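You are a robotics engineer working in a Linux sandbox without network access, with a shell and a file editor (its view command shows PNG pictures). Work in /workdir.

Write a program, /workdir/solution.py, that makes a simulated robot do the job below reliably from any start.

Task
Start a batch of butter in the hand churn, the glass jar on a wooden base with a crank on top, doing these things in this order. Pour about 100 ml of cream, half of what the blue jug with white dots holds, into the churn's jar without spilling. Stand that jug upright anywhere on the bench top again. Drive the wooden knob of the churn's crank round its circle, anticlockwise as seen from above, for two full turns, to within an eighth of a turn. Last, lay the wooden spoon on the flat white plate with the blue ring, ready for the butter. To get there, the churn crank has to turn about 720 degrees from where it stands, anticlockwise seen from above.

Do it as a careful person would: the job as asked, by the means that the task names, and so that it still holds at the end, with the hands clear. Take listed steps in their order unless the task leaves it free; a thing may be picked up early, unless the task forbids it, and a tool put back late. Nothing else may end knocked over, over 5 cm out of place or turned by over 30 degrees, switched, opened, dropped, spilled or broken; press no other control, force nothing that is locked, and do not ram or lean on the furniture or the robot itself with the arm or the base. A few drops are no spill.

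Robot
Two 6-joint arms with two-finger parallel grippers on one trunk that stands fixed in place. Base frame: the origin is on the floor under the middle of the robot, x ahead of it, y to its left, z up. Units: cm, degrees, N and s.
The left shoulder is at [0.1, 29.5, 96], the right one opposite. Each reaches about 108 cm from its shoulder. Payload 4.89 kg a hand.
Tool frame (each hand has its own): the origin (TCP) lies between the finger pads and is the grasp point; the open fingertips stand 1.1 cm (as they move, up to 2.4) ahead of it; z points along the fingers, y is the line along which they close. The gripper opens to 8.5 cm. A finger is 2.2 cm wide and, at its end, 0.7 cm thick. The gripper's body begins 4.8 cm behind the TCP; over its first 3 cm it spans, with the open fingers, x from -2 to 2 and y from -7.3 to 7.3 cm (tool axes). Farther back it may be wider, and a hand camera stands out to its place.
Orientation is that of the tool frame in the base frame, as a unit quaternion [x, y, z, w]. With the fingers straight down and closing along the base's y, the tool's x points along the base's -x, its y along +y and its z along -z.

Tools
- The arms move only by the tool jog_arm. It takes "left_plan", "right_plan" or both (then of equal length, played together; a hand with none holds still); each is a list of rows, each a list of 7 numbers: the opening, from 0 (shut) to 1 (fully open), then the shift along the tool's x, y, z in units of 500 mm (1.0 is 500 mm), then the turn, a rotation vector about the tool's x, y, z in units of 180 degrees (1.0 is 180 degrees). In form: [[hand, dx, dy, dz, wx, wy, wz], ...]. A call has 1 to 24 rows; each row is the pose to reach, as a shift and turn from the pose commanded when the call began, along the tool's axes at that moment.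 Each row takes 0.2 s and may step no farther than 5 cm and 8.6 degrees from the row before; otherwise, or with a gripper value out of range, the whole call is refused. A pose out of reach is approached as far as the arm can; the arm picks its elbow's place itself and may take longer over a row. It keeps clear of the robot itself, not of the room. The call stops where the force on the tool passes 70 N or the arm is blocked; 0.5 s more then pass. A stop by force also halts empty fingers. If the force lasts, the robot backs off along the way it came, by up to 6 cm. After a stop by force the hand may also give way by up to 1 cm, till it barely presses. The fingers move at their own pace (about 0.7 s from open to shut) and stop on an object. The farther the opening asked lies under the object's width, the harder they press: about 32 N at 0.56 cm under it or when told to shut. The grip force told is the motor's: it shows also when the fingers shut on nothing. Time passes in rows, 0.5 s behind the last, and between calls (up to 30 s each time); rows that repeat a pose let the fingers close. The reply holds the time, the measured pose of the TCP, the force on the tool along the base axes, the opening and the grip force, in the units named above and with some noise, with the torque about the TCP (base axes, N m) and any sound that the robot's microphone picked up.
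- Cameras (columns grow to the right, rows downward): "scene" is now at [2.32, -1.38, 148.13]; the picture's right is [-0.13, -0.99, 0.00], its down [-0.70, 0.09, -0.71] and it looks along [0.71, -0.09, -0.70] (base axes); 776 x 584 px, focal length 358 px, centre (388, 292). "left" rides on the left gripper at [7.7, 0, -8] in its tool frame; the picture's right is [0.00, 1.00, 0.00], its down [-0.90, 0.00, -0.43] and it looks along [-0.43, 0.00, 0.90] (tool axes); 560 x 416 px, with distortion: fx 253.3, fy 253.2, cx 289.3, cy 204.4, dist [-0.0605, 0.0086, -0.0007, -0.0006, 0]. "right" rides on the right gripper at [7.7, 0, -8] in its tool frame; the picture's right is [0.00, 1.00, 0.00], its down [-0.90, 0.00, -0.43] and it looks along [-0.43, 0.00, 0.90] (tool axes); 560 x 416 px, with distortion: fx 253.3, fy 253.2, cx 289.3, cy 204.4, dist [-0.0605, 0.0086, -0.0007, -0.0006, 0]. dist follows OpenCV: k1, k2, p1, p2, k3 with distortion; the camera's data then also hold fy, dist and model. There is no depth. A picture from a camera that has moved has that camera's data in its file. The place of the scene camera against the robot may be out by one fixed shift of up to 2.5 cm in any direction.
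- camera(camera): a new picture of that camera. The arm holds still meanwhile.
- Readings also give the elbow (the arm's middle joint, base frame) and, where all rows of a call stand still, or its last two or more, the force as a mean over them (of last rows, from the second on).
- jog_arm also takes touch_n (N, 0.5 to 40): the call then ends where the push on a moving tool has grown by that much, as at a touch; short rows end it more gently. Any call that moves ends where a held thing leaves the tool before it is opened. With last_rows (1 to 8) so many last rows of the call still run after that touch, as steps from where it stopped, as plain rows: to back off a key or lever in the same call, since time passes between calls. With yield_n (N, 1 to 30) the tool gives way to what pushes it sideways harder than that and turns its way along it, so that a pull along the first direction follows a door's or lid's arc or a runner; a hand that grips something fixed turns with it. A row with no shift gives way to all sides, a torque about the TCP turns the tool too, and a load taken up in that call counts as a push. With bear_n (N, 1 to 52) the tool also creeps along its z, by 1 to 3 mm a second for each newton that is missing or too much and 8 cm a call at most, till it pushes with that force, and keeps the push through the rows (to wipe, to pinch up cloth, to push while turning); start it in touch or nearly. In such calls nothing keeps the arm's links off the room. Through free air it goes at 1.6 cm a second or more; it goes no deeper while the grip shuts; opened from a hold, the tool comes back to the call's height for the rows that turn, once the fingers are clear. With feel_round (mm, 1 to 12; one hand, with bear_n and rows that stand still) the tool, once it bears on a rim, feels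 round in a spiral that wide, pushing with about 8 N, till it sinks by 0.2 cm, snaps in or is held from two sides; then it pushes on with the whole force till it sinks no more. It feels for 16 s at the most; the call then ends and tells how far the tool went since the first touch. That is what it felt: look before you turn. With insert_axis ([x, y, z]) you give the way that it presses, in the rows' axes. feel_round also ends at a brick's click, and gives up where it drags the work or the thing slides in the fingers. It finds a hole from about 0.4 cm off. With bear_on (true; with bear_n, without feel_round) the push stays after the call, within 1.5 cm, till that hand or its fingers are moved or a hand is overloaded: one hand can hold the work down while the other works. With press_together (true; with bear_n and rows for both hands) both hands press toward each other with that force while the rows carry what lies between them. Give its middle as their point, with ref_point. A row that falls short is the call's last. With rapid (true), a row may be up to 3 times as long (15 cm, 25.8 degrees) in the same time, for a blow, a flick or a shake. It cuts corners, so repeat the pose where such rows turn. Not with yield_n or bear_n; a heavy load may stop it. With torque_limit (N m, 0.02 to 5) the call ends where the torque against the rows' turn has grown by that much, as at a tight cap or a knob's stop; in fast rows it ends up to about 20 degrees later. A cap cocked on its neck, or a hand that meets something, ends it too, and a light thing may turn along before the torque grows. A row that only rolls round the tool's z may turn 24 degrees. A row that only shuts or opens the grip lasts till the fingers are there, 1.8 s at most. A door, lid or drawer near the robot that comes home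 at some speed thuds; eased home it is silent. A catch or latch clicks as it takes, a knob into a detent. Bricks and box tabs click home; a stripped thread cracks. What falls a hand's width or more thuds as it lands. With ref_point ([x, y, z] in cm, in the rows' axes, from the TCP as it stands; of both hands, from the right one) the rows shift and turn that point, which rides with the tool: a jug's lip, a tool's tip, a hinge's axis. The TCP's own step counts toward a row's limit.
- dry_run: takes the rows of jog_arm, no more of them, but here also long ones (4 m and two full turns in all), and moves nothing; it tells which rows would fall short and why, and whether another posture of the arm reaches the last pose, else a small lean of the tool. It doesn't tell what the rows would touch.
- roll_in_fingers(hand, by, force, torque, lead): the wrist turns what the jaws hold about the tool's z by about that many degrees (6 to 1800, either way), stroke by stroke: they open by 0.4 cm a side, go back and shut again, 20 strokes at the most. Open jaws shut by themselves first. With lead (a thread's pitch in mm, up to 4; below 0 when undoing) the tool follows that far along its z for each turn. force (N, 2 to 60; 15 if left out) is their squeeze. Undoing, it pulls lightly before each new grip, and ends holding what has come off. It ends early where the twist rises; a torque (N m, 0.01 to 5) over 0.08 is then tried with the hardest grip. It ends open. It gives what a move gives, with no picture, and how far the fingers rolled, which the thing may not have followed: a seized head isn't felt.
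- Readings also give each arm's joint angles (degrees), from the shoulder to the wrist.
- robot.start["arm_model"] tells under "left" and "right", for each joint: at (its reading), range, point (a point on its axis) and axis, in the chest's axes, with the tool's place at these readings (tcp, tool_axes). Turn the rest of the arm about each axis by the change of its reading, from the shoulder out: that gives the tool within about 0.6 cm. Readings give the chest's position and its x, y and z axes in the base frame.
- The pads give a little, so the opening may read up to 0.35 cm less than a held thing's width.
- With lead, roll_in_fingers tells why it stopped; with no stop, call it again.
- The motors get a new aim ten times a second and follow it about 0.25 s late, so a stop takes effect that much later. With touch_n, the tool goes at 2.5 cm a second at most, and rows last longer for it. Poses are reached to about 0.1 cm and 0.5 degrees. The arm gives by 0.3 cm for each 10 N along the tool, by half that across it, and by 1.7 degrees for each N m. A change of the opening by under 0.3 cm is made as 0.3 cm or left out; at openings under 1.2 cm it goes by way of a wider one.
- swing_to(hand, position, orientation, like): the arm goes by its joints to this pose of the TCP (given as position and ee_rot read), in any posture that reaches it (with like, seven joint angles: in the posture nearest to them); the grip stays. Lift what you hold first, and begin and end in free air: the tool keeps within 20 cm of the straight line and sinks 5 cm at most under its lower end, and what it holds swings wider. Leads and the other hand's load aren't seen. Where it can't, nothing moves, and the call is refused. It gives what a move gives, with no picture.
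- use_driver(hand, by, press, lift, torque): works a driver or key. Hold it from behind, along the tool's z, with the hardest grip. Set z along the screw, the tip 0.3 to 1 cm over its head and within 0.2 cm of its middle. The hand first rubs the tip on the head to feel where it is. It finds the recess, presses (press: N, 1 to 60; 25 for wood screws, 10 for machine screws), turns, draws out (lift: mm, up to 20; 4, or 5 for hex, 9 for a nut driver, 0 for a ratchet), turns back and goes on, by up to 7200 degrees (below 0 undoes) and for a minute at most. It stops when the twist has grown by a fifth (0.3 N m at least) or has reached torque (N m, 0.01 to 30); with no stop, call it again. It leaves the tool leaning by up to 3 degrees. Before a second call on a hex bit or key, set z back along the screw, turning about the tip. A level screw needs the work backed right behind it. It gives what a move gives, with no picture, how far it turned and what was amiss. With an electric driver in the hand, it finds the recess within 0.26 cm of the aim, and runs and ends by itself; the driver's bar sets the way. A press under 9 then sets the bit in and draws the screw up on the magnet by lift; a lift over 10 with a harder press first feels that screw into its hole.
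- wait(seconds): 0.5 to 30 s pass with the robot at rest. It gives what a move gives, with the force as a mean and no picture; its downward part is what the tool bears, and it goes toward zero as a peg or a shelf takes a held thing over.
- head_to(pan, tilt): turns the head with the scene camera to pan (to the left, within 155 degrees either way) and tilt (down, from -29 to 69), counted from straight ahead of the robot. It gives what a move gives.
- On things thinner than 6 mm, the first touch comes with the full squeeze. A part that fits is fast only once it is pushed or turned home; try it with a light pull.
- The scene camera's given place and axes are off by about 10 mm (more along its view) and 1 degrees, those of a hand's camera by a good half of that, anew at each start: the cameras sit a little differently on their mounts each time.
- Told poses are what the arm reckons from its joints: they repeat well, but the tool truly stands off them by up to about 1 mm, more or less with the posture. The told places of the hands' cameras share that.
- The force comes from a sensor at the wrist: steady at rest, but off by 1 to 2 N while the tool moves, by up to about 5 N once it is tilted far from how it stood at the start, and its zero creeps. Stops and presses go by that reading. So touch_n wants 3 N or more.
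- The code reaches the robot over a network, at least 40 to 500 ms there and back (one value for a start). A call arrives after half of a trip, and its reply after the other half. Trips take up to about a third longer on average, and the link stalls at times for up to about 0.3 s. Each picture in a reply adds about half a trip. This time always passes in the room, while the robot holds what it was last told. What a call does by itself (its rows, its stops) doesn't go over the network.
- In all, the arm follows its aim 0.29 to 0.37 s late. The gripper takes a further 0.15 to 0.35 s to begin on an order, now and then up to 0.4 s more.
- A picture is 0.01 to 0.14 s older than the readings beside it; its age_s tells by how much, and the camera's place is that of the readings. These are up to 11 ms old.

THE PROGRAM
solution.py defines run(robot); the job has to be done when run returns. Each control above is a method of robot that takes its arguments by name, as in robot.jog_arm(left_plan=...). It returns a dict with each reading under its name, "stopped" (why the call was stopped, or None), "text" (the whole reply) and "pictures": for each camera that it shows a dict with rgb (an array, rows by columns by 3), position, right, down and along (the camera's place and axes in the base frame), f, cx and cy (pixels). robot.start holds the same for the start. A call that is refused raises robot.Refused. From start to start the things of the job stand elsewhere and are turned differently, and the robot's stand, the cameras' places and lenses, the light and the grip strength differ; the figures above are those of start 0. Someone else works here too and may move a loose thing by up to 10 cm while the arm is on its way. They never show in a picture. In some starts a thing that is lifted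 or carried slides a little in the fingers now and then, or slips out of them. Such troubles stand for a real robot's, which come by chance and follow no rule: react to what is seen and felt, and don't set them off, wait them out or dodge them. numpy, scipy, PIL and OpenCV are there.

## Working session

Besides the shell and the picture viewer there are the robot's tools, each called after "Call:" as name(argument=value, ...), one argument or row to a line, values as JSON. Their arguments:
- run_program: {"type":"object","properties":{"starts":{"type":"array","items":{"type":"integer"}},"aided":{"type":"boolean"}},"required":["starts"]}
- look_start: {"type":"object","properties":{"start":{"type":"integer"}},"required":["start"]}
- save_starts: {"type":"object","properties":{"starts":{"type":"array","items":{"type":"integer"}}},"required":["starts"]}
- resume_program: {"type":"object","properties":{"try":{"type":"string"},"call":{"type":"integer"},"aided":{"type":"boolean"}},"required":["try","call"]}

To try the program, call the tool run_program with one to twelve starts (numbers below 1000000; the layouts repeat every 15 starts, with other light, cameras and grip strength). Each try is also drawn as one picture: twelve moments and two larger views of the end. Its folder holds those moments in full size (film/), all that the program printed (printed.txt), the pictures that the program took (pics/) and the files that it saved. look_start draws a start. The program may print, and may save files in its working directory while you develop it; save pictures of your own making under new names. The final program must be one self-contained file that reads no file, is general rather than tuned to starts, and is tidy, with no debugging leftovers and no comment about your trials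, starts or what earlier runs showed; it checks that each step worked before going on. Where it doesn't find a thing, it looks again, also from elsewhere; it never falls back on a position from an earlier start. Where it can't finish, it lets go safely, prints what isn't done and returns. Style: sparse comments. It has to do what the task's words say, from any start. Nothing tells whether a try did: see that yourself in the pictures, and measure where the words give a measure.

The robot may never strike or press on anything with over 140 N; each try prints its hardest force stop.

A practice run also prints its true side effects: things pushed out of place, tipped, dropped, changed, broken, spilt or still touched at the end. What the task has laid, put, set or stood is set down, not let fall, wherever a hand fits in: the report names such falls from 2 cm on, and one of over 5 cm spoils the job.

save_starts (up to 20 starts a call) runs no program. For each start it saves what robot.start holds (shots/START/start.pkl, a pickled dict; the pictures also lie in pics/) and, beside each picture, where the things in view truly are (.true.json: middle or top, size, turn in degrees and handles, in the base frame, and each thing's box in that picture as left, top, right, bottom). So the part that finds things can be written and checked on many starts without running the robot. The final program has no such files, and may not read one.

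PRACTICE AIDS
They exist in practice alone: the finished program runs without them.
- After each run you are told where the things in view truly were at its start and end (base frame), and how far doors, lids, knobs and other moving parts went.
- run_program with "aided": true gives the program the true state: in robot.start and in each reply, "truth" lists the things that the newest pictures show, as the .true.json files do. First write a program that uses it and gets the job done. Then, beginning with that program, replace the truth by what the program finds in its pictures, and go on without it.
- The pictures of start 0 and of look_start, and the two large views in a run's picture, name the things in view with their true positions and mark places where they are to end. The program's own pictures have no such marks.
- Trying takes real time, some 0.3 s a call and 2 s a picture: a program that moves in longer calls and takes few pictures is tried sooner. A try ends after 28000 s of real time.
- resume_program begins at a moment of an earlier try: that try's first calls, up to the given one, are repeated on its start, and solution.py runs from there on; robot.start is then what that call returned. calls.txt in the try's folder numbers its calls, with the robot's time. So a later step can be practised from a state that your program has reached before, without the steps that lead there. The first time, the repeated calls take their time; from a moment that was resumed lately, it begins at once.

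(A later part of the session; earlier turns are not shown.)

```bash
cd /workdir && cat see.py
```

```text
CELL = 0.4
GRID = np.stack(np.meshgrid(np.arange(30, 125, CELL), np.arange(-70, 75, CELL), 0.0, indexing="ij"), -1)[:, :, 0]
JUG_Z, JUG_RS = np.array([[0, 1, 2.5, 4.5, 6.5, 9], [2.9, 3.15, 3.3, 3.38, 3.32, RIM_R]])
JUG = lathe(JUG_Z, JUG_RS)
JUG_LOOP = np.array([(4.3, 7.6), (5.8, 7.8), (7.2, 7.3), (7.9, 6.0), (7.7, 4.4), (6.6, 3.2), (5.0, 2.6)])
KNOB = lathe(KNOB_Z + np.linspace(-3.8, 3.2, 9), 1.3 - 0.5 * (np.linspace(-3.8, 3.2, 9) / 3.5) ** 2, 24)
HUB = lathe([22.4, 25.4], [1.4, 1.4])
BOWL = lathe([0.35, 0.7], [1, 1]) * [2.9, 2.1, 1] + [10.1, 0, 0]
STEM = np.array([(x, y, z) for x in (-13, 7.5) for y in (-0.57, 0.57) for z in (0.05, 0.75)])


def ring(r, first=0, last=360):
    return r * heading(np.linspace(first, last, int(r * (last - first) / 25), endpoint=False))


def match(view, image, z, *parts):
    """For each place on the bench, the weighted mean of the image at points around it, at height z."""
    key = id(image), z
    if key not in view.charts:
        view.charts[key] = image, sample(image, view.project(GRID + z * UP), 0)
    half = int(max(np.abs(points).max() for points, _ in parts) / CELL) + 2
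    kernel = np.zeros((2 * half + 1,) * 2, np.float32)
    for points, weight in parts:
        np.add.at(kernel, tuple(np.round(points[:, :2] / CELL).astype(int).T + half), weight / len(points))
    return cv2.filter2D(view.charts[key][1], -1, kernel, borderType=cv2.BORDER_CONSTANT)


def dark_lines(image):
    return np.clip(cv2.morphologyEx(image, cv2.MORPH_BLACKHAT, np.ones((9, 9), np.uint8)) / 0.4, 0, 1)


def spot_churn(view, z):
    dark, front = dark_lines(view.light), np.array([(-7.8, y, 0) for y in np.r_[-10:-4:0.5, 4.5:10.5:0.5]])
    hoop = match(view, dark, z + 14.5, (ring(8.6), 1), (ring(7.2), -0.3), (ring(10), -0.3))
    board = match(view, view.wood, z + 1.8, (front, 1), (front - [3.5, 0, 0], -1))
    return [(0, np.sqrt(np.clip(hoop, 0, 1) * np.clip(board, 0, 1)))]


def spot_jug(view, z):
    disc = np.vstack([ring(r) for r in (1, 2, 2.8)])
    body = sum(match(view, view.blue, z + h, (disc, 1)) for h in (1.5, 4.5, 7.5)) / 3
    return [(0, body - match(view, view.blue, z + 4.5, (ring(8), 1)))]


def spot_plate(view, z):
    line = dark_lines(view.light + view.red)
    return [(0, match(view, line, z + 1.8, (ring(9.7), 1), (np.vstack([ring(r) for r in (3, 6, 8.2)]), -1)))]


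def spot_spoon(view, z):
    line = np.outer(np.arange(-12.6, 7, 0.4), [1, 0, 0])
    bowl = np.vstack([ring(r) for r in (1, 1.6)]) * [1.4, 1, 1] + [10.1, 0, 0]
    beside = np.vstack([line[:-2] + [0, 1.8, 0], line[:-2] - [0, 1.8, 0]])
    beyond = np.vstack([ring(3.1, -120, 120) * [1.3, 1, 1] + [10.1, 0, 0], line[:6] - [3, 0, 0]])
    parts = (line, 0.65), (bowl, 0.35), (beside, -0.9), (beyond, -0.4)
    return [(a, match(view, view.wood, z + 0.5, *[(p @ turn(UP, a).T, w) for p, w in parts])) for a in np.arange(0, 360, 4.0)]


def churn_edges(view):
    found = [(view.light, *view.arc(z, r, middle, span, count, sign)) for z, r, middle, span, count, sign in (
        (14, 8.65, 0, 65, 26, 1), (15, 8.55, 0, 65, 26, -1), (4, 8.65, 0, 55, 12, 1), (15, 8.6, 180, 55, 12, 1))]
    board = [segment((-8.6, -10, 0.1), (-8.6, 10, 0.1), (1, 0, 0), 20)]
    for s in (-1, 1):
        z = 0.1 if s * view.c[1] > 11 else 1.7
        board.append(segment((-8, 10.9 * s, z), (-3, 10.9 * s, z), (0, -s, 0), 8))
    found.append((view.red, *view.normals(*np.concatenate(board, 1))))
    return found + [(view.light, *view.silhouette(HUB, 16))]


def jug_edges(view):
    return [(view.red, *view.silhouette(JUG, 60)), (view.red, *view.arc(JUG_H, RIM_R - JUG_WALL, 0, 55, 16, -1))]


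def plate_edges(view):
    image = view.light
    return [(image, *view.arc(z, r, 0, 176, 45, sign)) for z, r, sign in ((1.63, 9.35, -1), (1.92, 10.0, 1))]


def spoon_edges(view):
    stem = [segment((-13, -0.3, 0.4), (-13, 0.3, 0.4), (1, 0, 0), 4)]
    for s in (-1, 1):
        z = 0.1 if s * view.c[1] > 0 else 0.7
        stem.append(segment((-12.5, 0.57 * s, z), (6.5, 0.57 * s, z), (0, -s, 0), 20))
    uv, n = view.silhouette(BOWL, 24)
    return [(view.red, *view.normals(*np.concatenate(stem, 1))), (view.red, uv, -n)]


def knob_edges(view):
    uv, n = view.silhouette(KNOB, 40)
    return [(view.red, uv, -n)]


KINDS = {"churn": (spot_churn, churn_edges), "jug": (spot_jug, jug_edges),
         "plate": (spot_plate, plate_edges), "spoon": (spot_spoon, spoon_edges)}


def reaches_for(view, at, error):
    """Search ranges in pixels, from that many cm down."""
    first = np.clip(error * view.K[0, 0] / np.linalg.norm(view.c - at), 5, 40)
    return np.geomspace(first, max(2, first / 5), 4)


def refine(edges, views, at, angle, spread, error=1.2):
    """Place and turn of a thing from its edges in these views, and the share of the edges that were found."""
    def outline(x):
        return [e for view in views for e in edges(view.within(x[:3], turn(UP, x[3])))]

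    x, share = fit_edges(outline, np.r_[at, angle], np.array(spread, float), reaches_for(views[0], at, error), 0.1)
    return x[:3], x[3], share


def locate(name, view, z, allowed, last=None):
    """The best place for a thing in one view: how sure it is, the place, the turn. last is where it was seen before."""
    spot, edges = KINDS[name]
    angle, score = max(spot(view, z), key=lambda s: s[1][allowed].max())
    starts = [(score[allowed].max(), GRID[allowed][np.argmax(score[allowed])], angle)]
    if last is not None and name != "spoon":
        starts.append((score[np.linalg.norm((GRID - last)[..., :2], axis=-1) < 1.5].max(initial=0), last * [1, 1, 0], 0))
    best = (0.0, None, None)
    for score, at, angle in starts:
        if score > 0.1:
            at, angle, share = refine(edges, [view], at + z * UP, angle, (1.5, 1.5, 0.03, 3))
            best = max(best, (score * share, at, angle), key=lambda b: b[0])
    return best


def handle_of(view, at):
    """The way the jug's handle points, from a steep view."""
    view = view.within(at)
    angles = np.arange(0, 360, 3.0)
    loop = np.stack([np.interp(np.arange(0, 6.1, 0.25), np.arange(7), k) for k in JUG_LOOP.T], 1)
    uv = view.project(heading(angles)[:, None] * loop[:, :1] + UP * loop[:, 1:])
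    body = np.zeros(view.blue.shape, np.float32)
    cv2.fillConvexPoly(body, cv2.convexHull(view.project(JUG * [1.1, 1.1, 1]).astype(np.int32)), 1)
    score = sample((view.blue - 0.08) * (1 - body), uv, 0).sum(1)
    score = sum(np.roll(score, k) for k in range(-2, 3))
    return angles[np.argmax(score)]


def level_of(view, at):
    """How high the cream stands over the jug's foot, from its edge on the far wall; None if it doesn't show."""
    view = view.within(at)
    levels = np.arange(0.6, JUG_H - 0.45, 0.04)
    h = heading(bearing(view.c) + np.linspace(135, 225, 31))
    P = (np.interp(levels, JUG_Z, JUG_RS) - JUG_WALL)[:, None, None] * h + levels[:, None, None] * UP
    mouth = P + (view.c - P) * (JUG_H - P[..., 2:]) / (view.c[2] - P[..., 2:])
    seen = np.hypot(mouth[..., 0], mouth[..., 1]) < RIM_R - JUG_WALL - 0.15
    uv, n = view.normals(P, np.cross(UP, h), h)
    image = view.light + view.red
    step = np.sort(np.where(seen, sample(image, uv - 1.3 * n, 0) - sample(image, uv + 1.3 * n, 0), 0), 1)
    score = step[:, 4:24].mean(1)
    top = np.maximum(score - 0.8 * score.max(), 0) * (np.abs(levels - levels[score.argmax()]) < 0.5)
    print('  level score', score.max().round(2))  #DBG
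    return top @ levels / top.sum() if score.max() > 0.08 else None


def crank_of(view, room):
    """The crank's angle, and the share of the knob's outline that was found there."""
    angles = np.arange(-180, 180, 1.0)
    centres = room.knob(angles)[:, None] + np.outer([-2, -1, 0, 1, 2], UP)
    side = unit(np.cross(centres - view.c, UP))

    def wood(points):
        return sample(view.wood, view.project(points), 0).mean(1)

    score = sum(wood(centres + s * 0.7 * side) - wood(centres + s * 1.9 * side) for s in (-1, 1))
    score += wood(centres[:, :1] - 1.2 * UP) + wood(centres[:, 4:] + 0.7 * UP) - wood(centres[:, 4:] + 2.2 * UP)
    first = angles[np.argmax(score)]
    x, share = fit_edges(lambda x: knob_edges(view.within(room.knob(x[0]) + (x[1] - KNOB_Z) * UP)), [first, 0],
                         np.array([8, 0.3]), reaches_for(view, room.knob(first), 0.8), 0.1)
    return x[0], share


def slip_of(view, p, R, hold):
    """The hold as the hand's camera sees it, and the share of the jug's outline that was found."""
    pitch, rim, handle = hold
    view = view.within(p, R)

    def outline(x):
        axes = under(0, x[3]).T
        return [(view.red, *view.within(x[:3] - JUG_H * axes[:, 2], axes).silhouette(JUG, 90))]

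    x, share = fit_edges(outline, np.r_[rim, pitch], np.array([1, 0.5, 1, 6]), (36, 24, 14, 8, 4, 4), 0.1)
    return (x[3], x[:3], handle), share
```

```bash
cd /workdir && cat arm.py pour.py plans.py spy.py ex4.py
```

```text
class Failed(Exception):
    pass


class Room:
    """What stands on the bench, for keeping clear of it."""

    def __init__(self, foot, angle):
        self.foot, self.axes = foot, turn(UP, angle)
        self.crank = None
        self.loose = {}

    def local(self, points):
        return (points - self.foot) @ self.axes

    def knob(self, angle):
        return self.foot + CRANK_R * heading(angle) + KNOB_Z * UP

    def gaps(self, points, radii, skip=()):
        rods, drums = [RODS], [DRUMS]
        if self.crank is None:
            drums.append([[0, 0, CRANK_R + 1.5, KNOB_Z + 3.3]])
        else:
            kx, ky, _ = self.local(self.knob(self.crank))
            rods.append([[0, 0, 24.3, kx, ky, 24.3, 1.2]] + ("knob" not in skip) * [[kx, ky, 26, kx, ky, 31.3, 1.4]])
        for name, (at, angle) in self.loose.items():
            at, d = self.local(at), heading(angle) @ self.axes
            if name in skip:
                continue
            if name == "jug":
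                drums.append([[at[0], at[1], JUG_R, JUG_H]])
                rods += [[[*(at + UP * z), *(at + UP * z + 7.5 * d), 1.1]] for z in (4, 7.3)]
            elif name == "plate":
                drums.append([[at[0], at[1], PLATE_R, PLATE_H]])
            else:
                rods.append([[*(at - 12.5 * d), *(at + 12.5 * d), 0.8], [*(at + 9 * d - UP), *(at + 11 * d - UP), 2.2]])
        x = self.local(points)
        gap = np.minimum(gaps(x, radii, np.vstack(rods), np.vstack(drums)), WALL_X - x[..., 0] - radii)
        return gap if "bench" in skip else np.minimum(gap, x[..., 2] - radii)


def paced(length):
    """Places along a path of this length, at most 1 apart and with soft ends, for each call."""
    calls = int(length // 22) + 1
    rows = int(np.ceil(length / calls + 1e-9)) + 2
    speed = np.minimum(np.minimum(np.arange(1, rows + 1), np.arange(rows, 0, -1)), 3)
    return [(k + np.cumsum(speed) / speed.sum()) * length / calls for k in range(calls)]


def through(stations, step, swing):
    """Rows (x, y, z, azimuth, pitch) along the lines between stations, for each call."""
    d = np.diff(stations, axis=0)
    run = np.r_[0, np.cumsum(np.maximum(np.linalg.norm(d[:, :3], axis=1) / step, np.hypot(d[:, 3], d[:, 4]) / swing) + 1e-6)]
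    return [np.stack([np.interp(s, run, k) for k in np.transpose(stations)], 1) for s in paced(run[-1])]


def poses(rows):
    rows = np.asarray(rows, float)
    return rows[..., :3], under(rows[..., 3], rows[..., 4])


class Arm:
    """One arm. A station is (x, y, z, azimuth, pitch) of its tool."""

    def __init__(self, robot, side):
        self.robot, self.side = robot, side
        self.chain = Chain(robot.start["arm_model"][side], np.array(robot.start["chest position"]))
        self.shoulder = self.chain.base * self.chain.mirror
        self.take(robot.start)
        self.opening = min(1.0, self.width / 8.5)
        self.load = np.zeros((0, 4))
        self.mount = np.zeros(6)

    def take(self, reply):
        s = self.side
        self.stopped = reply.get("stopped")
        self.p = np.array(reply[s + "_position"], float)
        self.R = Rot.from_quat(reply[s + "_ee_rot"]).as_matrix()
        self.width = reply[s + "_grip_width"]
        self.force = np.array(reply.get(s + "_mean force", reply[s + "_force"]), float)

    def unwound(self, azimuth, p):
        """The azimuth as the wrist's last joint counts it."""
        ahead = bearing(p - self.shoulder)
        return ahead + wrap(azimuth - ahead)

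    def station(self):
        azimuth = self.unwound(bearing(self.R[:, 1]) - 90, self.p)
        return np.r_[self.p, azimuth, np.degrees(np.arctan2(-self.R[2, 2], self.R[:, 2] @ heading(azimuth)))]

    def play(self, P, R, base=None, **options):
        """Go through these poses; tell whether the last one was reached. base is the pose last commanded."""
        p0, R0 = base or (self.p, self.R)
        rows = np.c_[np.full(len(P), self.opening), (P - p0) @ R0 / 50, Rot.from_matrix(R0.T @ R).as_rotvec() / np.pi]
        reply = self.robot.jog_arm(**{self.side + "_plan": rows.tolist()}, **options)
        self.take(reply)
        off = np.degrees(Rot.from_matrix(self.R.T @ R[-1]).magnitude())
        if self.stopped or np.linalg.norm(self.p - P[-1]) > 0.5 or off > 1.5: print('  SHORT', self.side, reply['time'], self.stopped, self.p, P[-1], off, self.force)  #DBG
        return not self.stopped and np.linalg.norm(self.p - P[-1]) < 1.0 and off < 3

    def move(self, *stations, step=4.5, swing=7.0, **options):
        """Go along straight lines through the stations; tell whether the last one was reached."""
        for rows in through([self.station(), *stations], step, swing):
            P, R = poses(rows)
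            lean = Rot.from_matrix(poses(self.station())[1].T @ self.R).as_rotvec()
            fade = np.clip(1 - np.arange(1, len(P) + 1) / max(np.linalg.norm(lean) / 0.02, 1), 0, 1)
            if not self.play(P, R @ Rot.from_rotvec(fade[:, None] * lean).as_matrix(), **options):
                return False
        return True

    def shift(self, by, **options):
        return self.move(self.station() + np.r_[by, 0, 0], **options)

    def grip(self, opening):
        self.opening = opening
        self.play(np.array([self.p] * 2), np.array([self.R] * 2))

    def look(self):
        return View(self.robot.camera(camera=self.side)["pictures"][self.side], self.mount)

    def margins(self, room, P, R, balls, skip=()):
        """Least gap to the room and least ease of the arm along these poses."""
        ease, q, links = self.chain.ease(P, R)
        if len(q) > 1 and np.abs(np.diff(q, axis=0)).max() > 120:
            return -9.0, -9.0
        gap = min(room.gaps(carried(balls, P, R), balls[:, 3], skip).min(), room.gaps(links, 6.0).min())
        return gap, ease.min()

    def route(self, room, start, goal, balls, skip=()):
        """Stations that lead from start to goal clear of the room, or None."""
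        ends = [self.margins(room, *poses([s]), balls, skip) for s in (start, goal)]
        want, need = np.minimum(np.min(ends, 0) - 0.25, (2.5, 0))
        ways = [[goal]]
        for back in (0, 12, 25):
            for z in max(start[2], goal[2]) + np.array([0, 4, 9, 15, 22, 30]):
                a, b = (np.r_[s[:2] - back * unit(s[:2] - self.shoulder[:2]), z, s[3:]] for s in (start, goal))
                flat = np.r_[0, 0, 0, 0, -back]
                ways += [[a, goal], [b, goal], [a, b, goal], [a + flat, b + flat, goal]]
        ways.sort(key=lambda way: np.linalg.norm(np.diff([start, *way], axis=0) * [1, 1, 1, 0.3, 0.3], axis=1).sum())
        best = (min(want, 0.8), None)
        for way in ways:
            gap, ease = self.margins(room, *poses(np.vstack(through([start, *way], 2.0, 6.0))), balls, skip)
            if ease >= need and gap >= want:
                return way
            if ease >= need and gap > best[0]:
                best = (gap, way)
        return best[1]

    def go(self, room, goal, skip=(), **pace):
        """Go to a station by a free way, also after a stop."""
        for _ in range(3):
            way = self.route(room, self.station(), goal, np.vstack([hand_balls(self.width), self.load]), skip)
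            if way is None:
                return False
            if self.move(*way, **pace):
                return True
            if len(self.load) and self.stopped:
                return False
            self.shift(2 * UP)
        return False

    def viewpoints(self, room, target, elevation, distance):
        """Stations from which the camera sees the target ahead of the fingers, the most natural first."""
        ahead = bearing(target - self.shoulder)
        for lower, farther in ((0, 0), (0, 5), (6, 0), (6, 8), (14, 8)):
            for azimuth in ahead + np.array([0, -15, 15, -30, 30, -50, 50]):
                slope = elevation - lower
                eye = target - under(azimuth, slope)[:, 2] * (distance + farther)
                station = np.r_[eye - under(azimuth, slope + 20) @ EYE, azimuth, slope + 20]
                gap, ease = self.margins(room, *poses([station]), np.vstack([hand_balls(self.width), self.load]))
                if gap > 2.5 and ease > 1:
                    yield station


def cream_cells():
    g = np.arange(-3.1, 3.11, 0.2)
    x, y, z = np.meshgrid(g, g, np.arange(0.425, JUG_H, 0.05))
    inside = np.hypot(x, y) < np.interp(z, JUG_Z, JUG_RS) - JUG_WALL
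    return x[inside], z[inside], 0.2 * 0.2 * 0.05


def volume(level):
    _, z, cell = cream_cells()
    return cell * np.sum(z < level)


def tilt_for(kept):
    """The tilt at which the jug holds just so many ml."""
    x, z, cell = cream_cells()
    tilts = np.arange(0, 90, 2.0)
    holds = [cell * np.sum((JUG_H - z) > np.tan(np.radians(t)) * (RIM_R - JUG_WALL - x)) for t in tilts]
    return np.interp(-kept, np.negative(holds), tilts)


def jug_load(hold):
    """The held jug as balls in the tool frame. A hold is (the tool's pitch, the rim's middle, the handle's way)."""
    pitch, rim, handle = hold
    balls = jug_balls(handle)
    return np.c_[balls[:, :3] @ under(0, pitch) + rim, balls[:, 3]]


def pour_path(hold, side, azimuth, lip, tilts):
    """Tool poses that tip the jug towards side (from the hand's azimuth) while its foot stays at the height of lip."""
    pitch, rim, _ = hold
    R0 = under(0, pitch)
    R = turn(UP, azimuth) @ turn(heading(side + 90), tilts) @ R0
    rise = JUG_H * np.cos(np.radians(np.minimum(tilts, 80)))
    return lip + UP * rise[:, None] - R @ (rim + heading(side) @ R0 * RIM_R), R


def lip_places(room, way):
    """Places for the lip from which the stream, also where it clings or shoots, falls free into the jar."""
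    g = np.arange(-6, 6.1, 1.0)
    spots = np.stack(np.meshgrid(g, g, 0.0), -1).reshape(-1, 3)
    d, across = heading(way), heading(way + 90)
    wet = np.array([-3 * d, 1.2 * across, -1.2 * across, 2.5 * d])
    inside = JAR_R - 0.5 - np.linalg.norm(spots[:, None] + wet, axis=-1).max(1)
    fall = (spots[:, None] + np.outer([0, 1.2, 2.4], d)) @ room.axes
    free = np.hypot(np.minimum(fall[..., 0], 0), fall[..., 1]).min(1) - 1.5
    margin = np.minimum(inside, free + 0.5)
    return room.foot + spots[margin > 0.9], margin[margin > 0.9]


def plan_pour(arm, room, hold, steepest):
    """The best (score, (side, azimuth, lip)) for this hold."""
    hand = hand_balls(2 * JUG_R)
    balls = np.vstack([hand, jug_load(hold)])
    tilts = np.array([1, 0.8, 0.6, 0.3, 0]) * steepest
    fall = np.array([0.5, 1.5, 3, 4.5, 6])
    options = []
    for side in range(-90, 91, 15):
        P, R = pour_path(hold, side, 0, np.zeros(3), tilts[:3])
        stream = np.outer(0.5 * np.sqrt(fall), heading(side)) - np.outer(fall, UP)
        stream = stream + UP * JUG_H * np.cos(np.radians(tilts[:3, None, None]))
        dry = (np.linalg.norm(carried(hand, P, R)[:, :, None] - stream[:, None], axis=-1) - hand[:, 3, None]).min()
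        if dry < 1.0 or abs(wrap(side - hold[2])) < 45:
            continue
        for azimuth in range(-120, 91, 10):
            P, R = pour_path(hold, side, azimuth, np.zeros(3), tilts)
            lips, wet = lip_places(room, azimuth + side)
            clear = np.repeat([1.5, 2.7, 4.0, 5.5], len(lips))
            lips, wet = np.tile(lips, (4, 1)) + UP * (JAR_TOP + clear[:, None]), np.tile(wet, 4)
            ease = arm.chain.ease(lips[:, None] + P, np.tile(R, (len(lips), 1, 1)))[0].reshape(-1, len(P)).min(1)
            score = 0.4 * min(dry, 2) + np.minimum(wet, 2.2) + 0.5 * np.minimum(ease, 2) - 0.25 * clear - 0.001 * abs(azimuth)
            options += [(s, side, azimuth, lip, P, R) for s, lip in zip(score[ease > 0.2], lips[ease > 0.2])]
    best = (-np.inf, None)
    for score, side, azimuth, lip, P, R in sorted(options, key=lambda o: -o[0])[:1500]:
        if score + 1.5 <= best[0] + 0.05:
            break
        gap, ease = arm.margins(room, P + lip, R, balls, ("jug",))
        if gap > 0.7 and ease > 0 and score + min(gap, 1.5) > best[0]:
            best = (score + min(gap, 1.5), (side, azimuth, lip))
    return best


def way_in(station):
    """The line along which the open hand comes down on the jug, per cm."""
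    return np.r_[-under(station[3], (station[4] + 90) / 2)[:, 2], 0, 0]


def plan_grasps(arm, room):
    """Stations for gripping the jug's body clear of its handle, with their scores, the best first."""
    at, handle = room.loose["jug"]
    hand = hand_balls(8.5)
    loop = jug_balls(handle)[-7:] + [*(at + UP * JUG_H), 0]
    found = []
    for pitch in (40, 50, 60, 68):
        for azimuth in range(-90, 91, 10):
            station = grasp_at(at, azimuth, pitch)
            P, R = poses(station + np.outer([0, 2.5, 5, 8, 12], way_in(station)))
            gap, ease = arm.margins(room, P, R, hand, ("jug",))
            near = (np.linalg.norm(carried(hand, P, R)[:, :, None] - loop[:, :3], axis=-1) - hand[:, 3, None] - loop[:, 3]).min()
            if min(gap, near) > 0.5 and ease > 0:
                in_way = np.clip((80 - abs(wrap(handle - azimuth + 55))) / 30, 0, 1.5)
                found.append((min(gap, 2) + min(near, 1.5) + 0.3 * min(ease, 3) - 0.004 * abs(azimuth + 15) - in_way, station))
    return sorted(found, key=lambda g: -g[0])


def grasp_at(at, azimuth, pitch):
    return np.r_[at + UP * (JUG_H - 3.1) - 0.4 * np.cos(np.radians(pitch)) * heading(azimuth), azimuth, pitch]


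def hold_of(station, at, handle):
    p, R = poses(station)
    return station[4], (at + UP * JUG_H - p) @ R, handle - station[3]


def plan_jug(arm, room, steepest):
    """The station of a grip from which the jug can be poured into the jar, or None."""
    best = (-np.inf, None)
    for k, (score, station) in enumerate(plan_grasps(arm, room)[:25]):
        if score + 4.0 < best[0] + 0.05 * k:
            break
        score += plan_pour(arm, room, hold_of(station, *room.loose["jug"]), steepest)[0]
        if score > best[0]:
            best = (score, station)
    return best[1]


def stand_at(hold, spot, azimuth):
    pitch, rim, _ = hold
    return np.r_[spot + JUG_H * UP - under(azimuth, pitch) @ rim, azimuth, pitch]


def stands(arm, room, hold, at, azimuth):
    """Free places for the held jug with their stations, from where it stood outwards."""
    balls = np.vstack([hand_balls(8.5), jug_load(hold)])
    for spot in np.vstack([at] + [at + r * heading(np.arange(0, 360, 45)) for r in (5, 10, 16)]):
        if room.local(spot)[0] < min(EDGE_X + 7, room.local(at)[0] - 0.01):
            continue
        for turned in (0, -20, 20):
            station = stand_at(hold, spot, arm.unwound(azimuth + turned, spot))
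            gap, ease = arm.margins(room, *poses(station + np.outer([0, 4], way_in(station))), balls, ("jug", "bench"))
            if ease > 0 and gap > (-0.6 if turned == 0 and np.allclose(spot, at) else 1.5):
                yield spot, station
                break


def crank_path(station, start, angles):
    """Stations that carry the knob from the angle start through the given ones."""
    return station + np.c_[CRANK_R * (heading(angles) - heading(start)), np.zeros((len(angles), 2))]


def straight_back(station):
    return np.r_[-poses(station)[1][:, 2], 0, 0]


def plan_crank(arm, room):
    """The station of a grip on the knob that can be kept all the way round, or None."""
    best = (-np.inf, None)
    for pitch in (30, 36, 42, 50):
        for azimuth in range(-50, 31, 10):
            station = np.r_[room.knob(room.crank) + 0.8 * UP, azimuth, pitch] + 0.6 * straight_back(np.r_[0, 0, 0, azimuth, pitch])
            circle = crank_path(station, room.crank, room.crank + np.arange(0, 360, 15.0))
            way = station + np.outer([0, 4, 8, 12], straight_back(station))
            gap, ease = np.min([arm.margins(room, *poses(rows), hand_balls(width), ("knob",))
                                for rows, width in ((circle, 2.6), (way, 8.5))], 0)
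            score = min(gap, 2.5) + min(ease, 3) - 0.01 * abs(azimuth + 15) - 0.01 * pitch
            if gap > 0.5 and ease > 0 and score > best[0]:
                best = (score, station)
    return best[1]


SPOON_GAP = 3.4
CARRY = 4.6


def pinch_at(arm, spot, azimuth, pitch):
    """The station at which the half-open fingertips just reach down to spot."""
    z = under(azimuth, pitch)[:, 2]
    p = spot - (tip(SPOON_GAP) - 0.4) * z
    p[2] = spot[2] - tip(SPOON_GAP) * z[2] + 1.0 * np.hypot(z[0], z[1])
    return np.r_[p, arm.unwound(azimuth, p), pitch]


def spoon_load(station, at, angle):
    p, R = poses(station)
    along = np.r_[np.arange(-12.5, 8, 1.5), 9, 9, 11, 11, 12.3]
    across = np.r_[np.zeros(14), -1.4, 1.4, -1.4, 1.4, 0]
    balls = at + np.outer(along, heading(angle)) + np.outer(across, heading(angle + 90)) + 0.7 * UP
    return np.c_[(balls - p) @ R, np.full(len(balls), 0.7)]


def lay_at(arm, pinch, at, spot, azimuth):
    """The station that brings the spoon, pinched while its middle lay at at, to spot."""
    p = spot + turn(UP, azimuth - pinch[3]) @ (pinch[:3] - at)
    return np.r_[p, arm.unwound(azimuth, p), pinch[4]]


def plan_lay(arm, room, pinch, spot):
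    """The best (score, station) for laying the pinched spoon's middle at spot."""
    at, angle = room.loose["spoon"]
    balls = np.vstack([hand_balls(SPOON_GAP), spoon_load(pinch, at, angle)])
    best = (-np.inf, None)
    for azimuth in pinch[3] + np.arange(-180, 180, 15):
        station = lay_at(arm, pinch, at, spot, azimuth)
        gap, ease = arm.margins(room, *poses(station + np.outer([-1, 3, 10], [0, 0, 1, 0, 0])), balls, ("spoon", "plate", "bench"))
        score = min(gap, 4) + 0.5 * min(ease, 4) - 0.006 * abs(station[3] - pinch[3]) - 0.004 * abs(station[3])
        if gap > 1 and ease > 0.3 and score > best[0]:
            best = (score, station)
    return best


def plan_spoon(arms, room, spot):
    """The best (arm, place along the spoon, pinch) for taking the spoon to spot, or None."""
    at, angle = room.loose["spoon"]
    pinches = []
    for arm in arms:
        for along in (1, -2, 4, -5):
            grip = at + along * heading(angle)
            for azimuth in (angle, angle + 180):
                for pitch in (90, 80, 100, 70, 110, 60, 120, 52):
                    pinch = pinch_at(arm, grip, azimuth, pitch)
                    way = poses(pinch + np.outer([0, 4, 9, 14], [0, 0, 1, 0, 0]))
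                    gap, ease = arm.margins(room, *way, hand_balls(SPOON_GAP), ("spoon", "bench") + on_plate(room) * ("plate",))
                    if gap > 0.6 and ease > 0.3 and room.local(grip)[0] > EDGE_X + 0.5:
                        score = min(gap, 3) + 0.5 * min(ease, 4) - 0.3 * abs(along - 1) - 0.03 * abs(pitch - 85) - 0.004 * abs(pinch[3])
                        pinches.append((score, arm, along, pinch))
    best = (-np.inf, None)
    for score, arm, along, pinch in sorted(pinches, key=lambda p: -p[0]):
        if score + 5.8 < best[0]:
            break
        score += plan_lay(arm, room, pinch, spot)[0]
        if score > best[0]:
            best = (score, (arm, along, pinch))
    return best[1]


def on_plate(room):
    return bool(np.linalg.norm((room.loose["spoon"][0] - room.loose["plate"][0])[:2]) < PLATE_R)


np.set_printoptions(precision=2, suppress=True, linewidth=170, legacy='1.25')
_T = {}


class SPY:
    def __init__(s, r):
        s.r, s.Refused, s.start, s.now = r, r.Refused, r.start, 0
        if 'pictures' not in s.start or len(s.start['pictures']) < 3:
            s.start = dict(s.start); s.start['pictures'] = {c: r.camera(camera=c)['pictures'][c] for c in ('left', 'right', 'scene')}
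        s.keep(r.start)

    def keep(s, reply):
        s.now = reply.get('time', s.now)
        for t in reply.get('truth') or []:
            _T[t['name']] = t
        return reply

    def __getattr__(s, name):
        return lambda **k: s.keep(getattr(s.r, name)(**k))


def TRUTH(name, at, angle):
    key = {'churn': 'churn jar', 'jug': 'coffee bean jug', 'hold': 'coffee bean jug', 'plate': 'plate', 'spoon': 'butter spoon', 'crank': 'churn crank'}[name]
    if key not in _T or angle is None:
        return ''
    t = _T[key]
    c = np.array(t['centre'], float)
    if name == 'crank':
        return f"TRUE now {t['now']}"
    if name == 'hold':
        c = c - 2.6 * heading(t['yaw']) + 4.5 * UP
        return f"TRUE rim {(c - at.p) @ at.R} tilt {t['tilt']} handle {t['yaw'] - at.station()[3]:.0f}"
    if name == 'jug':
        c = c - 2.6 * heading(t['yaw'])
    return f"ERR {(at - c)[:2]} {wrap(angle - t['yaw']):.1f} z {t['foot_top_z'][0]} tilt {t['tilt']}"


def PICK(job, steps):
    return steps


import pickle
def PICK(job, steps):
    arm = job.left
    def weigh(n=3):
        for k in range(n):
            arm.shift(0.35 * UP)
            a = job.robot.wait(seconds=6)['left_mean force']; arm.grip(1); b = job.robot.wait(seconds=6)['left_mean force']
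            print('WEIGHT', round(b[2] - a[2], 2), a, b)
            if k < n - 1:
                arm.shift(-0.33 * UP); arm.grip(0)
    def pics():
        st = arm.station(); log = []
        for d in ([0,0,0,0,0],[0,0,0.5,0,0],[0,0,1.2,0,0],[0,0,0.3,0,8],[0,0,0.8,0,-7],[*(-0.8*heading(st[3])[:2]),0.5,0,0]):
            arm.move(st + d); log.append((job.robot.camera(camera='left')['pictures']['left'], arm.p, arm.R))
        pickle.dump((log, job.room.loose['jug'], arm.mount), open('slip.pkl', 'wb'))
    def first():
        full = job.gauge(); job.take_jug(75); job.stand_jug(); weigh(); pics(); job.let_go_of_jug()
        for a, b in ((tilt_for(full), 74), (62, 96)):
            job.take_jug(b); job.tip_jug(a, b); job.stand_jug(); weigh(); job.let_go_of_jug(); job.gauge()
    return steps[:1] + [('weigh', first)]
```

```bash
cd /workdir && cat pr.sh dev.py mont.py rep.py; ls runs; ./pr.sh 012; cat runs/012*/calls.txt | cut -c1-220 | tail -40; ls runs/012*/pics runs/012*/film
```

```text
#!/bin/sh
sed 's/stopped in row \([0-9]*\) ([a-z]* hand): the force on the tool changed by as much as was asked; the commanded pose now lies on the row.s line, as far along as the tool got/TOUCH/' /workdir/runs/$1*/printed.txt | grep -v 'SHORT.*TOUCH' | cut -c1-220
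import json,pickle,glob,os
exec(open('base.py').read()+open('cam.py').read()+open('world.py').read()+open('see.py').read()+open('arm.py').read()+open('pour.py').read()+open('plans.py').read())
from mont import mont
np.set_printoptions(precision=2,suppress=True,linewidth=170)
def loadpic(f):
    f=f.replace('.png','').replace('.json','')
    p=json.load(open(f+'.json')); p['rgb']=cv2.imread(f+'.png')[:,:,::-1].copy(); return p
def load(f):
    p=loadpic(f); v=View(p); v.raw=p["rgb"]; return v
def crop(v,P,half,scale,curves=(),grid=False):
    u,w=v.project(P); x0,y0=int(u-half),int(w-half)
    M=np.array([[scale,0,-x0*scale],[0,scale,-y0*scale]],float)
    im=cv2.warpAffine(v.raw[:,:,::-1],M,(2*half*scale,2*half*scale),flags=cv2.INTER_CUBIC)
    for c in curves:
        for q in v.project(c).reshape(-1,2):
            cv2.circle(im,(int(round((q[0]-x0)*scale)),int(round((q[1]-y0)*scale))),1,(0,255,255),-1)
    if grid:
        for k in range(0,2*half):
            if (x0+k)%20==0: cv2.line(im,(k*scale,0),(k*scale,8),(0,255,0),1); cv2.putText(im,str(x0+k),(k*scale-12,22),0,0.4,(0,255,0))
            if (y0+k)%20==0: cv2.line(im,(0,k*scale),(8,k*scale),(0,255,0),1); cv2.putText(im,str(y0+k),(10,k*scale+4),0,0.4,(0,255,0))
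    return im
def circle(c,r,n=40):
    a=np.linspace(0,2*np.pi,n,endpoint=False); return np.array(c)+r*np.c_[np.cos(a),np.sin(a),0*a]
def tri(vs,uvs):
    A=np.zeros((3,3));b=np.zeros(3)
    for v,uv in zip(vs,uvs):
        d=v.rays([uv])[0];M=np.eye(3)-np.outer(d,d);A+=M;b+=M@v.c
    return np.linalg.solve(A,b)
def draw(v,O,P=None,half=None,scale=2):
    if P is None: x0=y0=0; size=(v.raw.shape[1]*scale,v.raw.shape[0]*scale)
    else:
        u,w=v.project(P); x0,y0=int(u-half),int(w-half); size=(2*half*scale,)*2
    M=np.array([[scale,0,-x0*scale],[0,scale,-y0*scale]],float)
    im=cv2.warpAffine(np.ascontiguousarray(v.raw[:,:,::-1]),M,size,flags=cv2.INTER_CUBIC)
    for o in O:
        for p,n in zip(o[1],o[2]):
            a=(p-[x0,y0])*scale
            if np.abs(a).max()>1e4: continue
            cv2.circle(im,tuple(np.round(a).astype(int).tolist()),1,(0,255,255),-1)
            cv2.line(im,tuple(np.round(a+3*n).astype(int).tolist()),tuple(np.round(a+6*n).astype(int).tolist()),(0,255,0),1)
    return im
class Fake:
    def __init__(s,n): s.start=pickle.load(open(f'shots/{n}/start.pkl','rb'))
def truth(s):
    T={}
    for c in ('scene','left','right'): T.update({t['name']:t for t in json.load(open(f'shots/{s}/pics/000_{c}.true.json'))['things']})
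    room=Room(np.array([*T['churn jar']['centre'][:2],80.]),0.); room.crank=-90.
    for n,k in (('jug','coffee bean jug'),('plate','plate'),('spoon','butter spoon')):
        t=T[k]; room.loose[n]=(np.array([*t['centre'][:2],80.])-(n=='jug')*2.6*heading(t['yaw']),t['yaw'])
    return room
import cv2,numpy as np,sys
def mont(files,out,cols=2,scale=1.0):
    ims=[cv2.imread(f) if isinstance(f,str) else f for f in files]
    ims=[cv2.resize(i,None,fx=scale,fy=scale,interpolation=cv2.INTER_CUBIC if scale>1 else cv2.INTER_AREA) for i in ims]
    h=max(i.shape[0] for i in ims);w=max(i.shape[1] for i in ims)
    rows=(len(ims)+cols-1)//cols
    M=np.zeros((rows*h,cols*w,3),np.uint8)
    for k,i in enumerate(ims):
        M[k//cols*h:k//cols*h+i.shape[0],k%cols*w:k%cols*w+i.shape[1]]=i
    cv2.imwrite(out,M)
if __name__=='__main__':
    mont(sys.argv[4:],sys.argv[1],int(sys.argv[2]),float(sys.argv[3]))
import pickle,numpy as np
np.set_printoptions(precision=2,suppress=True,linewidth=170)
res=pickle.load(open('res.pkl','rb'))
for n in ('churn','jug','plate','spoon'):
    for c in ('scene','left','right'):
        A=np.array([[r[0],*r[3:]] for r in res if r[1]==c and r[2]==n]); e=np.hypot(A[:,3],A[:,4]); g=(e<(6 if c=='scene' else 2))
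        print(n,c,g.sum(),'score',np.percentile(A[g,1],[0,10,50]),'share',np.percentile(A[g,2],[0,10,50]),'mean',A[g,3:].mean(0),'sd',A[g,3:].std(0),'max',np.abs(A[g,3:]).max(0))
        if (~g).any(): print('    bad:',' '.join(f'{int(a[0])}:{a[1]:.2f}/{a[2]:.2f}' for a in A[~g][np.argsort(-A[~g,1]*A[~g,2])][:8]))
002_start0
003_start0
004_start0
005_start0
006_start0
007_start0
010_start0
011_start1
012_start2
mount [-0.51  0.32 -0.32  0.07  0.02  0.06] 0.8913043478260869
mount [-0.12 -0.12  0.6   0.   -0.44  0.14] 0.9130434782608695
  see churn [0.61 0.18 0.57] [92.77 10.01 80.  ] 0.17526518690216678 ERR [-0.23  0.01] 90.2 z 81.8 tilt 0
  see jug [0.45 0.45 0.56] [57.35 22.91 79.99] 0.641521823694336 ERR [-0.37 -0.2 ] -85.4 z 80.0 tilt 0
  see spoon [0.81 0.89 0.76] [61.52  7.95 79.99] 39.20546573814541 ERR [-0.38 -0.35] 0.2 z 80.0 tilt 0
  see plate [0.69 0.96 0.56] [ 78.37 -24.95  80.04] 1.0418591502635565e-10 ERR [-0.63 -0.15] -154.0 z 80.0 tilt 0
  see churn [0.48] [92.99  9.96 79.99] -1.233734919254123 ERR [-0.01 -0.04] 88.8 z 81.8 tilt 0
  crank -89.05726514740414 0.95 TRUE now 0.0
time 7.0
  see jug [0.31] [57.73 23.28 80.02] -1.2124835947544974 ERR [0.01 0.17] -87.2 z 80.0 tilt 0
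  level score 0.64
  level 5.914304839386245 156.30400000000003 ERR [0.01 0.17] -2.0 z 80.0 tilt 0
  see jug [0.42] [57.7  23.2  80.03] -1.5019627362630819 ERR [-0.02  0.09] -87.5 z 80.0 tilt 0
  see jug [0.48] [57.48 23.08 80.11] -0.6883527067485644 ERR [-0.24 -0.02] -86.7 z 80.0 tilt 0
  gripped 7.16 [-0.18 -0.6   2.37] (60.0, array([-1.72,  0.  , -2.58]), 54.0) (62.29299442123445, array([-1.5 , -0.05, -3.04]), 54.0) 0.6555555555555556 TRUE rim [-1.94 -0.14 -2.54] tilt 0 handle 56
  hold 7.16 (56.442661175202694, array([-2.06,  0.  , -2.72]), 54.0) 0.6 TRUE rim [-1.95 -0.12 -2.52] tilt 0 handle 56
  hold 7.16 (54.14386541036826, array([-2.27,  0.01, -2.21]), 54.0) 0.6222222222222222 TRUE rim [-1.96 -0.12 -2.56] tilt 0 handle 56
  stood TOUCH [ 0.09  0.01 -0.06] [-0.2 -0.7 -0.6]
WEIGHT 2.76 [0.08, -0.54, -1.0] [0.36, -0.63, 1.76]
WEIGHT 2.77 [0.38, -0.7, -0.89] [0.36, -0.49, 1.88]
WEIGHT 2.86 [0.26, -0.71, -0.87] [0.22, -0.69, 1.99]
  see jug [0.39] [57.69 23.05 80.03] -0.5814138027588633 ERR [0.03 0.15] -87.6 z 80.0 tilt 0
  see jug [0.49] [57.49 22.93 80.11] -1.9590656873364762 ERR [-0.17  0.03] -89.0 z 80.0 tilt 0
  gripped 7.16 [ 0.5  -0.72  4.01] (60.0, array([-1.72,  0.  , -2.58]), 54.0) (58.48936434842583, array([-1.6 , -0.03, -2.68]), 54.0) 0.5666666666666667 TRUE rim [-1.78 -0.11 -2.46] tilt 0 handle 57
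  hold 7.16 (60.650709411207025, array([-1.78,  0.01, -2.52]), 54.0) 0.6333333333333333 TRUE rim [-1.76 -0.15 -2.45] tilt 0 handle 57
  pour (-30, -70, array([89.99, 12.96, 98.3 ])) 47.06632324533162 74
  SHORT left 113.9 stopped in row 7 (left hand): the held thing left the tool; the commanded pose is now the measured one [62.95 22.02 93.31] [71.11 20.86 98.82] 37.74074541291744 [-0.1 -0.7  1.2]
Stopped: the jug slipped out of the fingers. Not done: weigh.
23 46.2 s wait
24 47.5 s jog_arm
25 49.8 s jog_arm
26 51.1 s jog_arm
27 57.7 s wait
28 59.1 s jog_arm
29 65.7 s wait
30 67.0 s jog_arm
31 69.3 s jog_arm
32 70.6 s jog_arm
33 77.1 s wait
34 78.6 s jog_arm
35 85.1 s wait
36 86.4 s jog_arm
37 86.5 s camera
38 87.8 s jog_arm
39 87.8 s camera
40 89.1 s jog_arm
41 89.2 s camera
42 90.7 s jog_arm
43 90.8 s camera
44 92.5 s jog_arm
45 92.5 s camera
46 94.0 s jog_arm
47 94.1 s camera
48 95.2 s jog_arm
49 97.5 s jog_arm
50 99.4 s jog_arm
51 99.4 s camera
52 102.7 s jog_arm
53 102.8 s camera
54 106.0 s jog_arm
55 108.2 s jog_arm
56 108.2 s camera
57 109.9 s jog_arm
58 111.6 s jog_arm
59 111.7 s camera
60 113.9 s jog_arm
61 117.2 s jog_arm
62 118.5 s jog_arm
runs/012_start2/film:
00_0s.png
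01_13s.png
02_20s.png
03_30s.png
04_38s.png
05_58s.png
06_66s.png
07_85s.png
08_91s.png
09_103s.png
10_108s.png
11_119s.png

runs/012_start2/pics:
000_left.json
000_left.png
000_right.json
000_right.png
000_scene.json
000_scene.png
004_left.json
004_left.png
006_left.json
006_left.png
009_left.json
009_left.png
011_left.json
011_left.png
015_left.json
015_left.png
019_left.json
019_left.png
021_left.json
021_left.png
048_left.json
048_left.png
050_left.json
050_left.png
052_left.json
052_left.png
055_left.json
055_left.png
057_left.json
057_left.png
059_left.json
059_left.png
064_left.json
064_left.png
067_left.json
067_left.png
071_left.json
071_left.png
074_left.json
074_left.png
```

View /workdir/runs/012_start2/film.png

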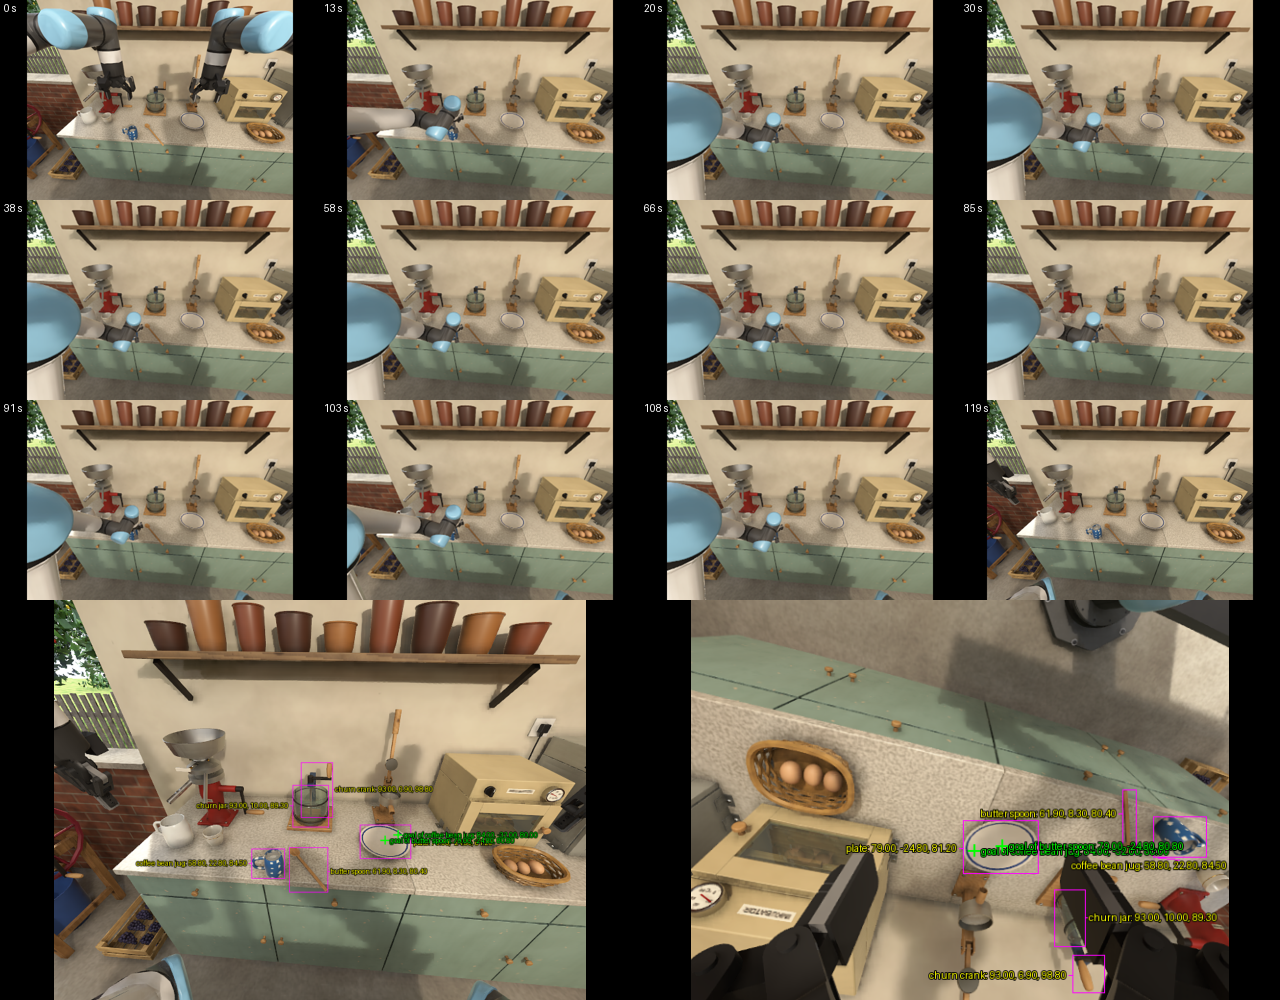

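```bash
cd /workdir && python mont.py v/a.png 2 1 runs/012*/pics/015_left.png runs/012*/pics/021_left.png runs/012*/pics/071_left.png runs/012*/pics/074_left.png; ls runs/012*/; cat runs/012*/pics/074_left.json
```

```text
calls.txt
film
film.png
pics
printed.txt
slip.pkl
solution.py
{"position": [48.14, 17.57, 92.48], "right": [-0.4988, 0.8668, -0.0006], "down": [0.4939, 0.2847, 0.8216], "along": [0.7124, 0.4094, -0.57], "f": 253.3, "cx": 289.3, "cy": 204.4, "fy": 253.2, "dist": [-0.0605, 0.0086, -0.0007, -0.0006, 0], "model": "radial", "age_s": 0.036}
```

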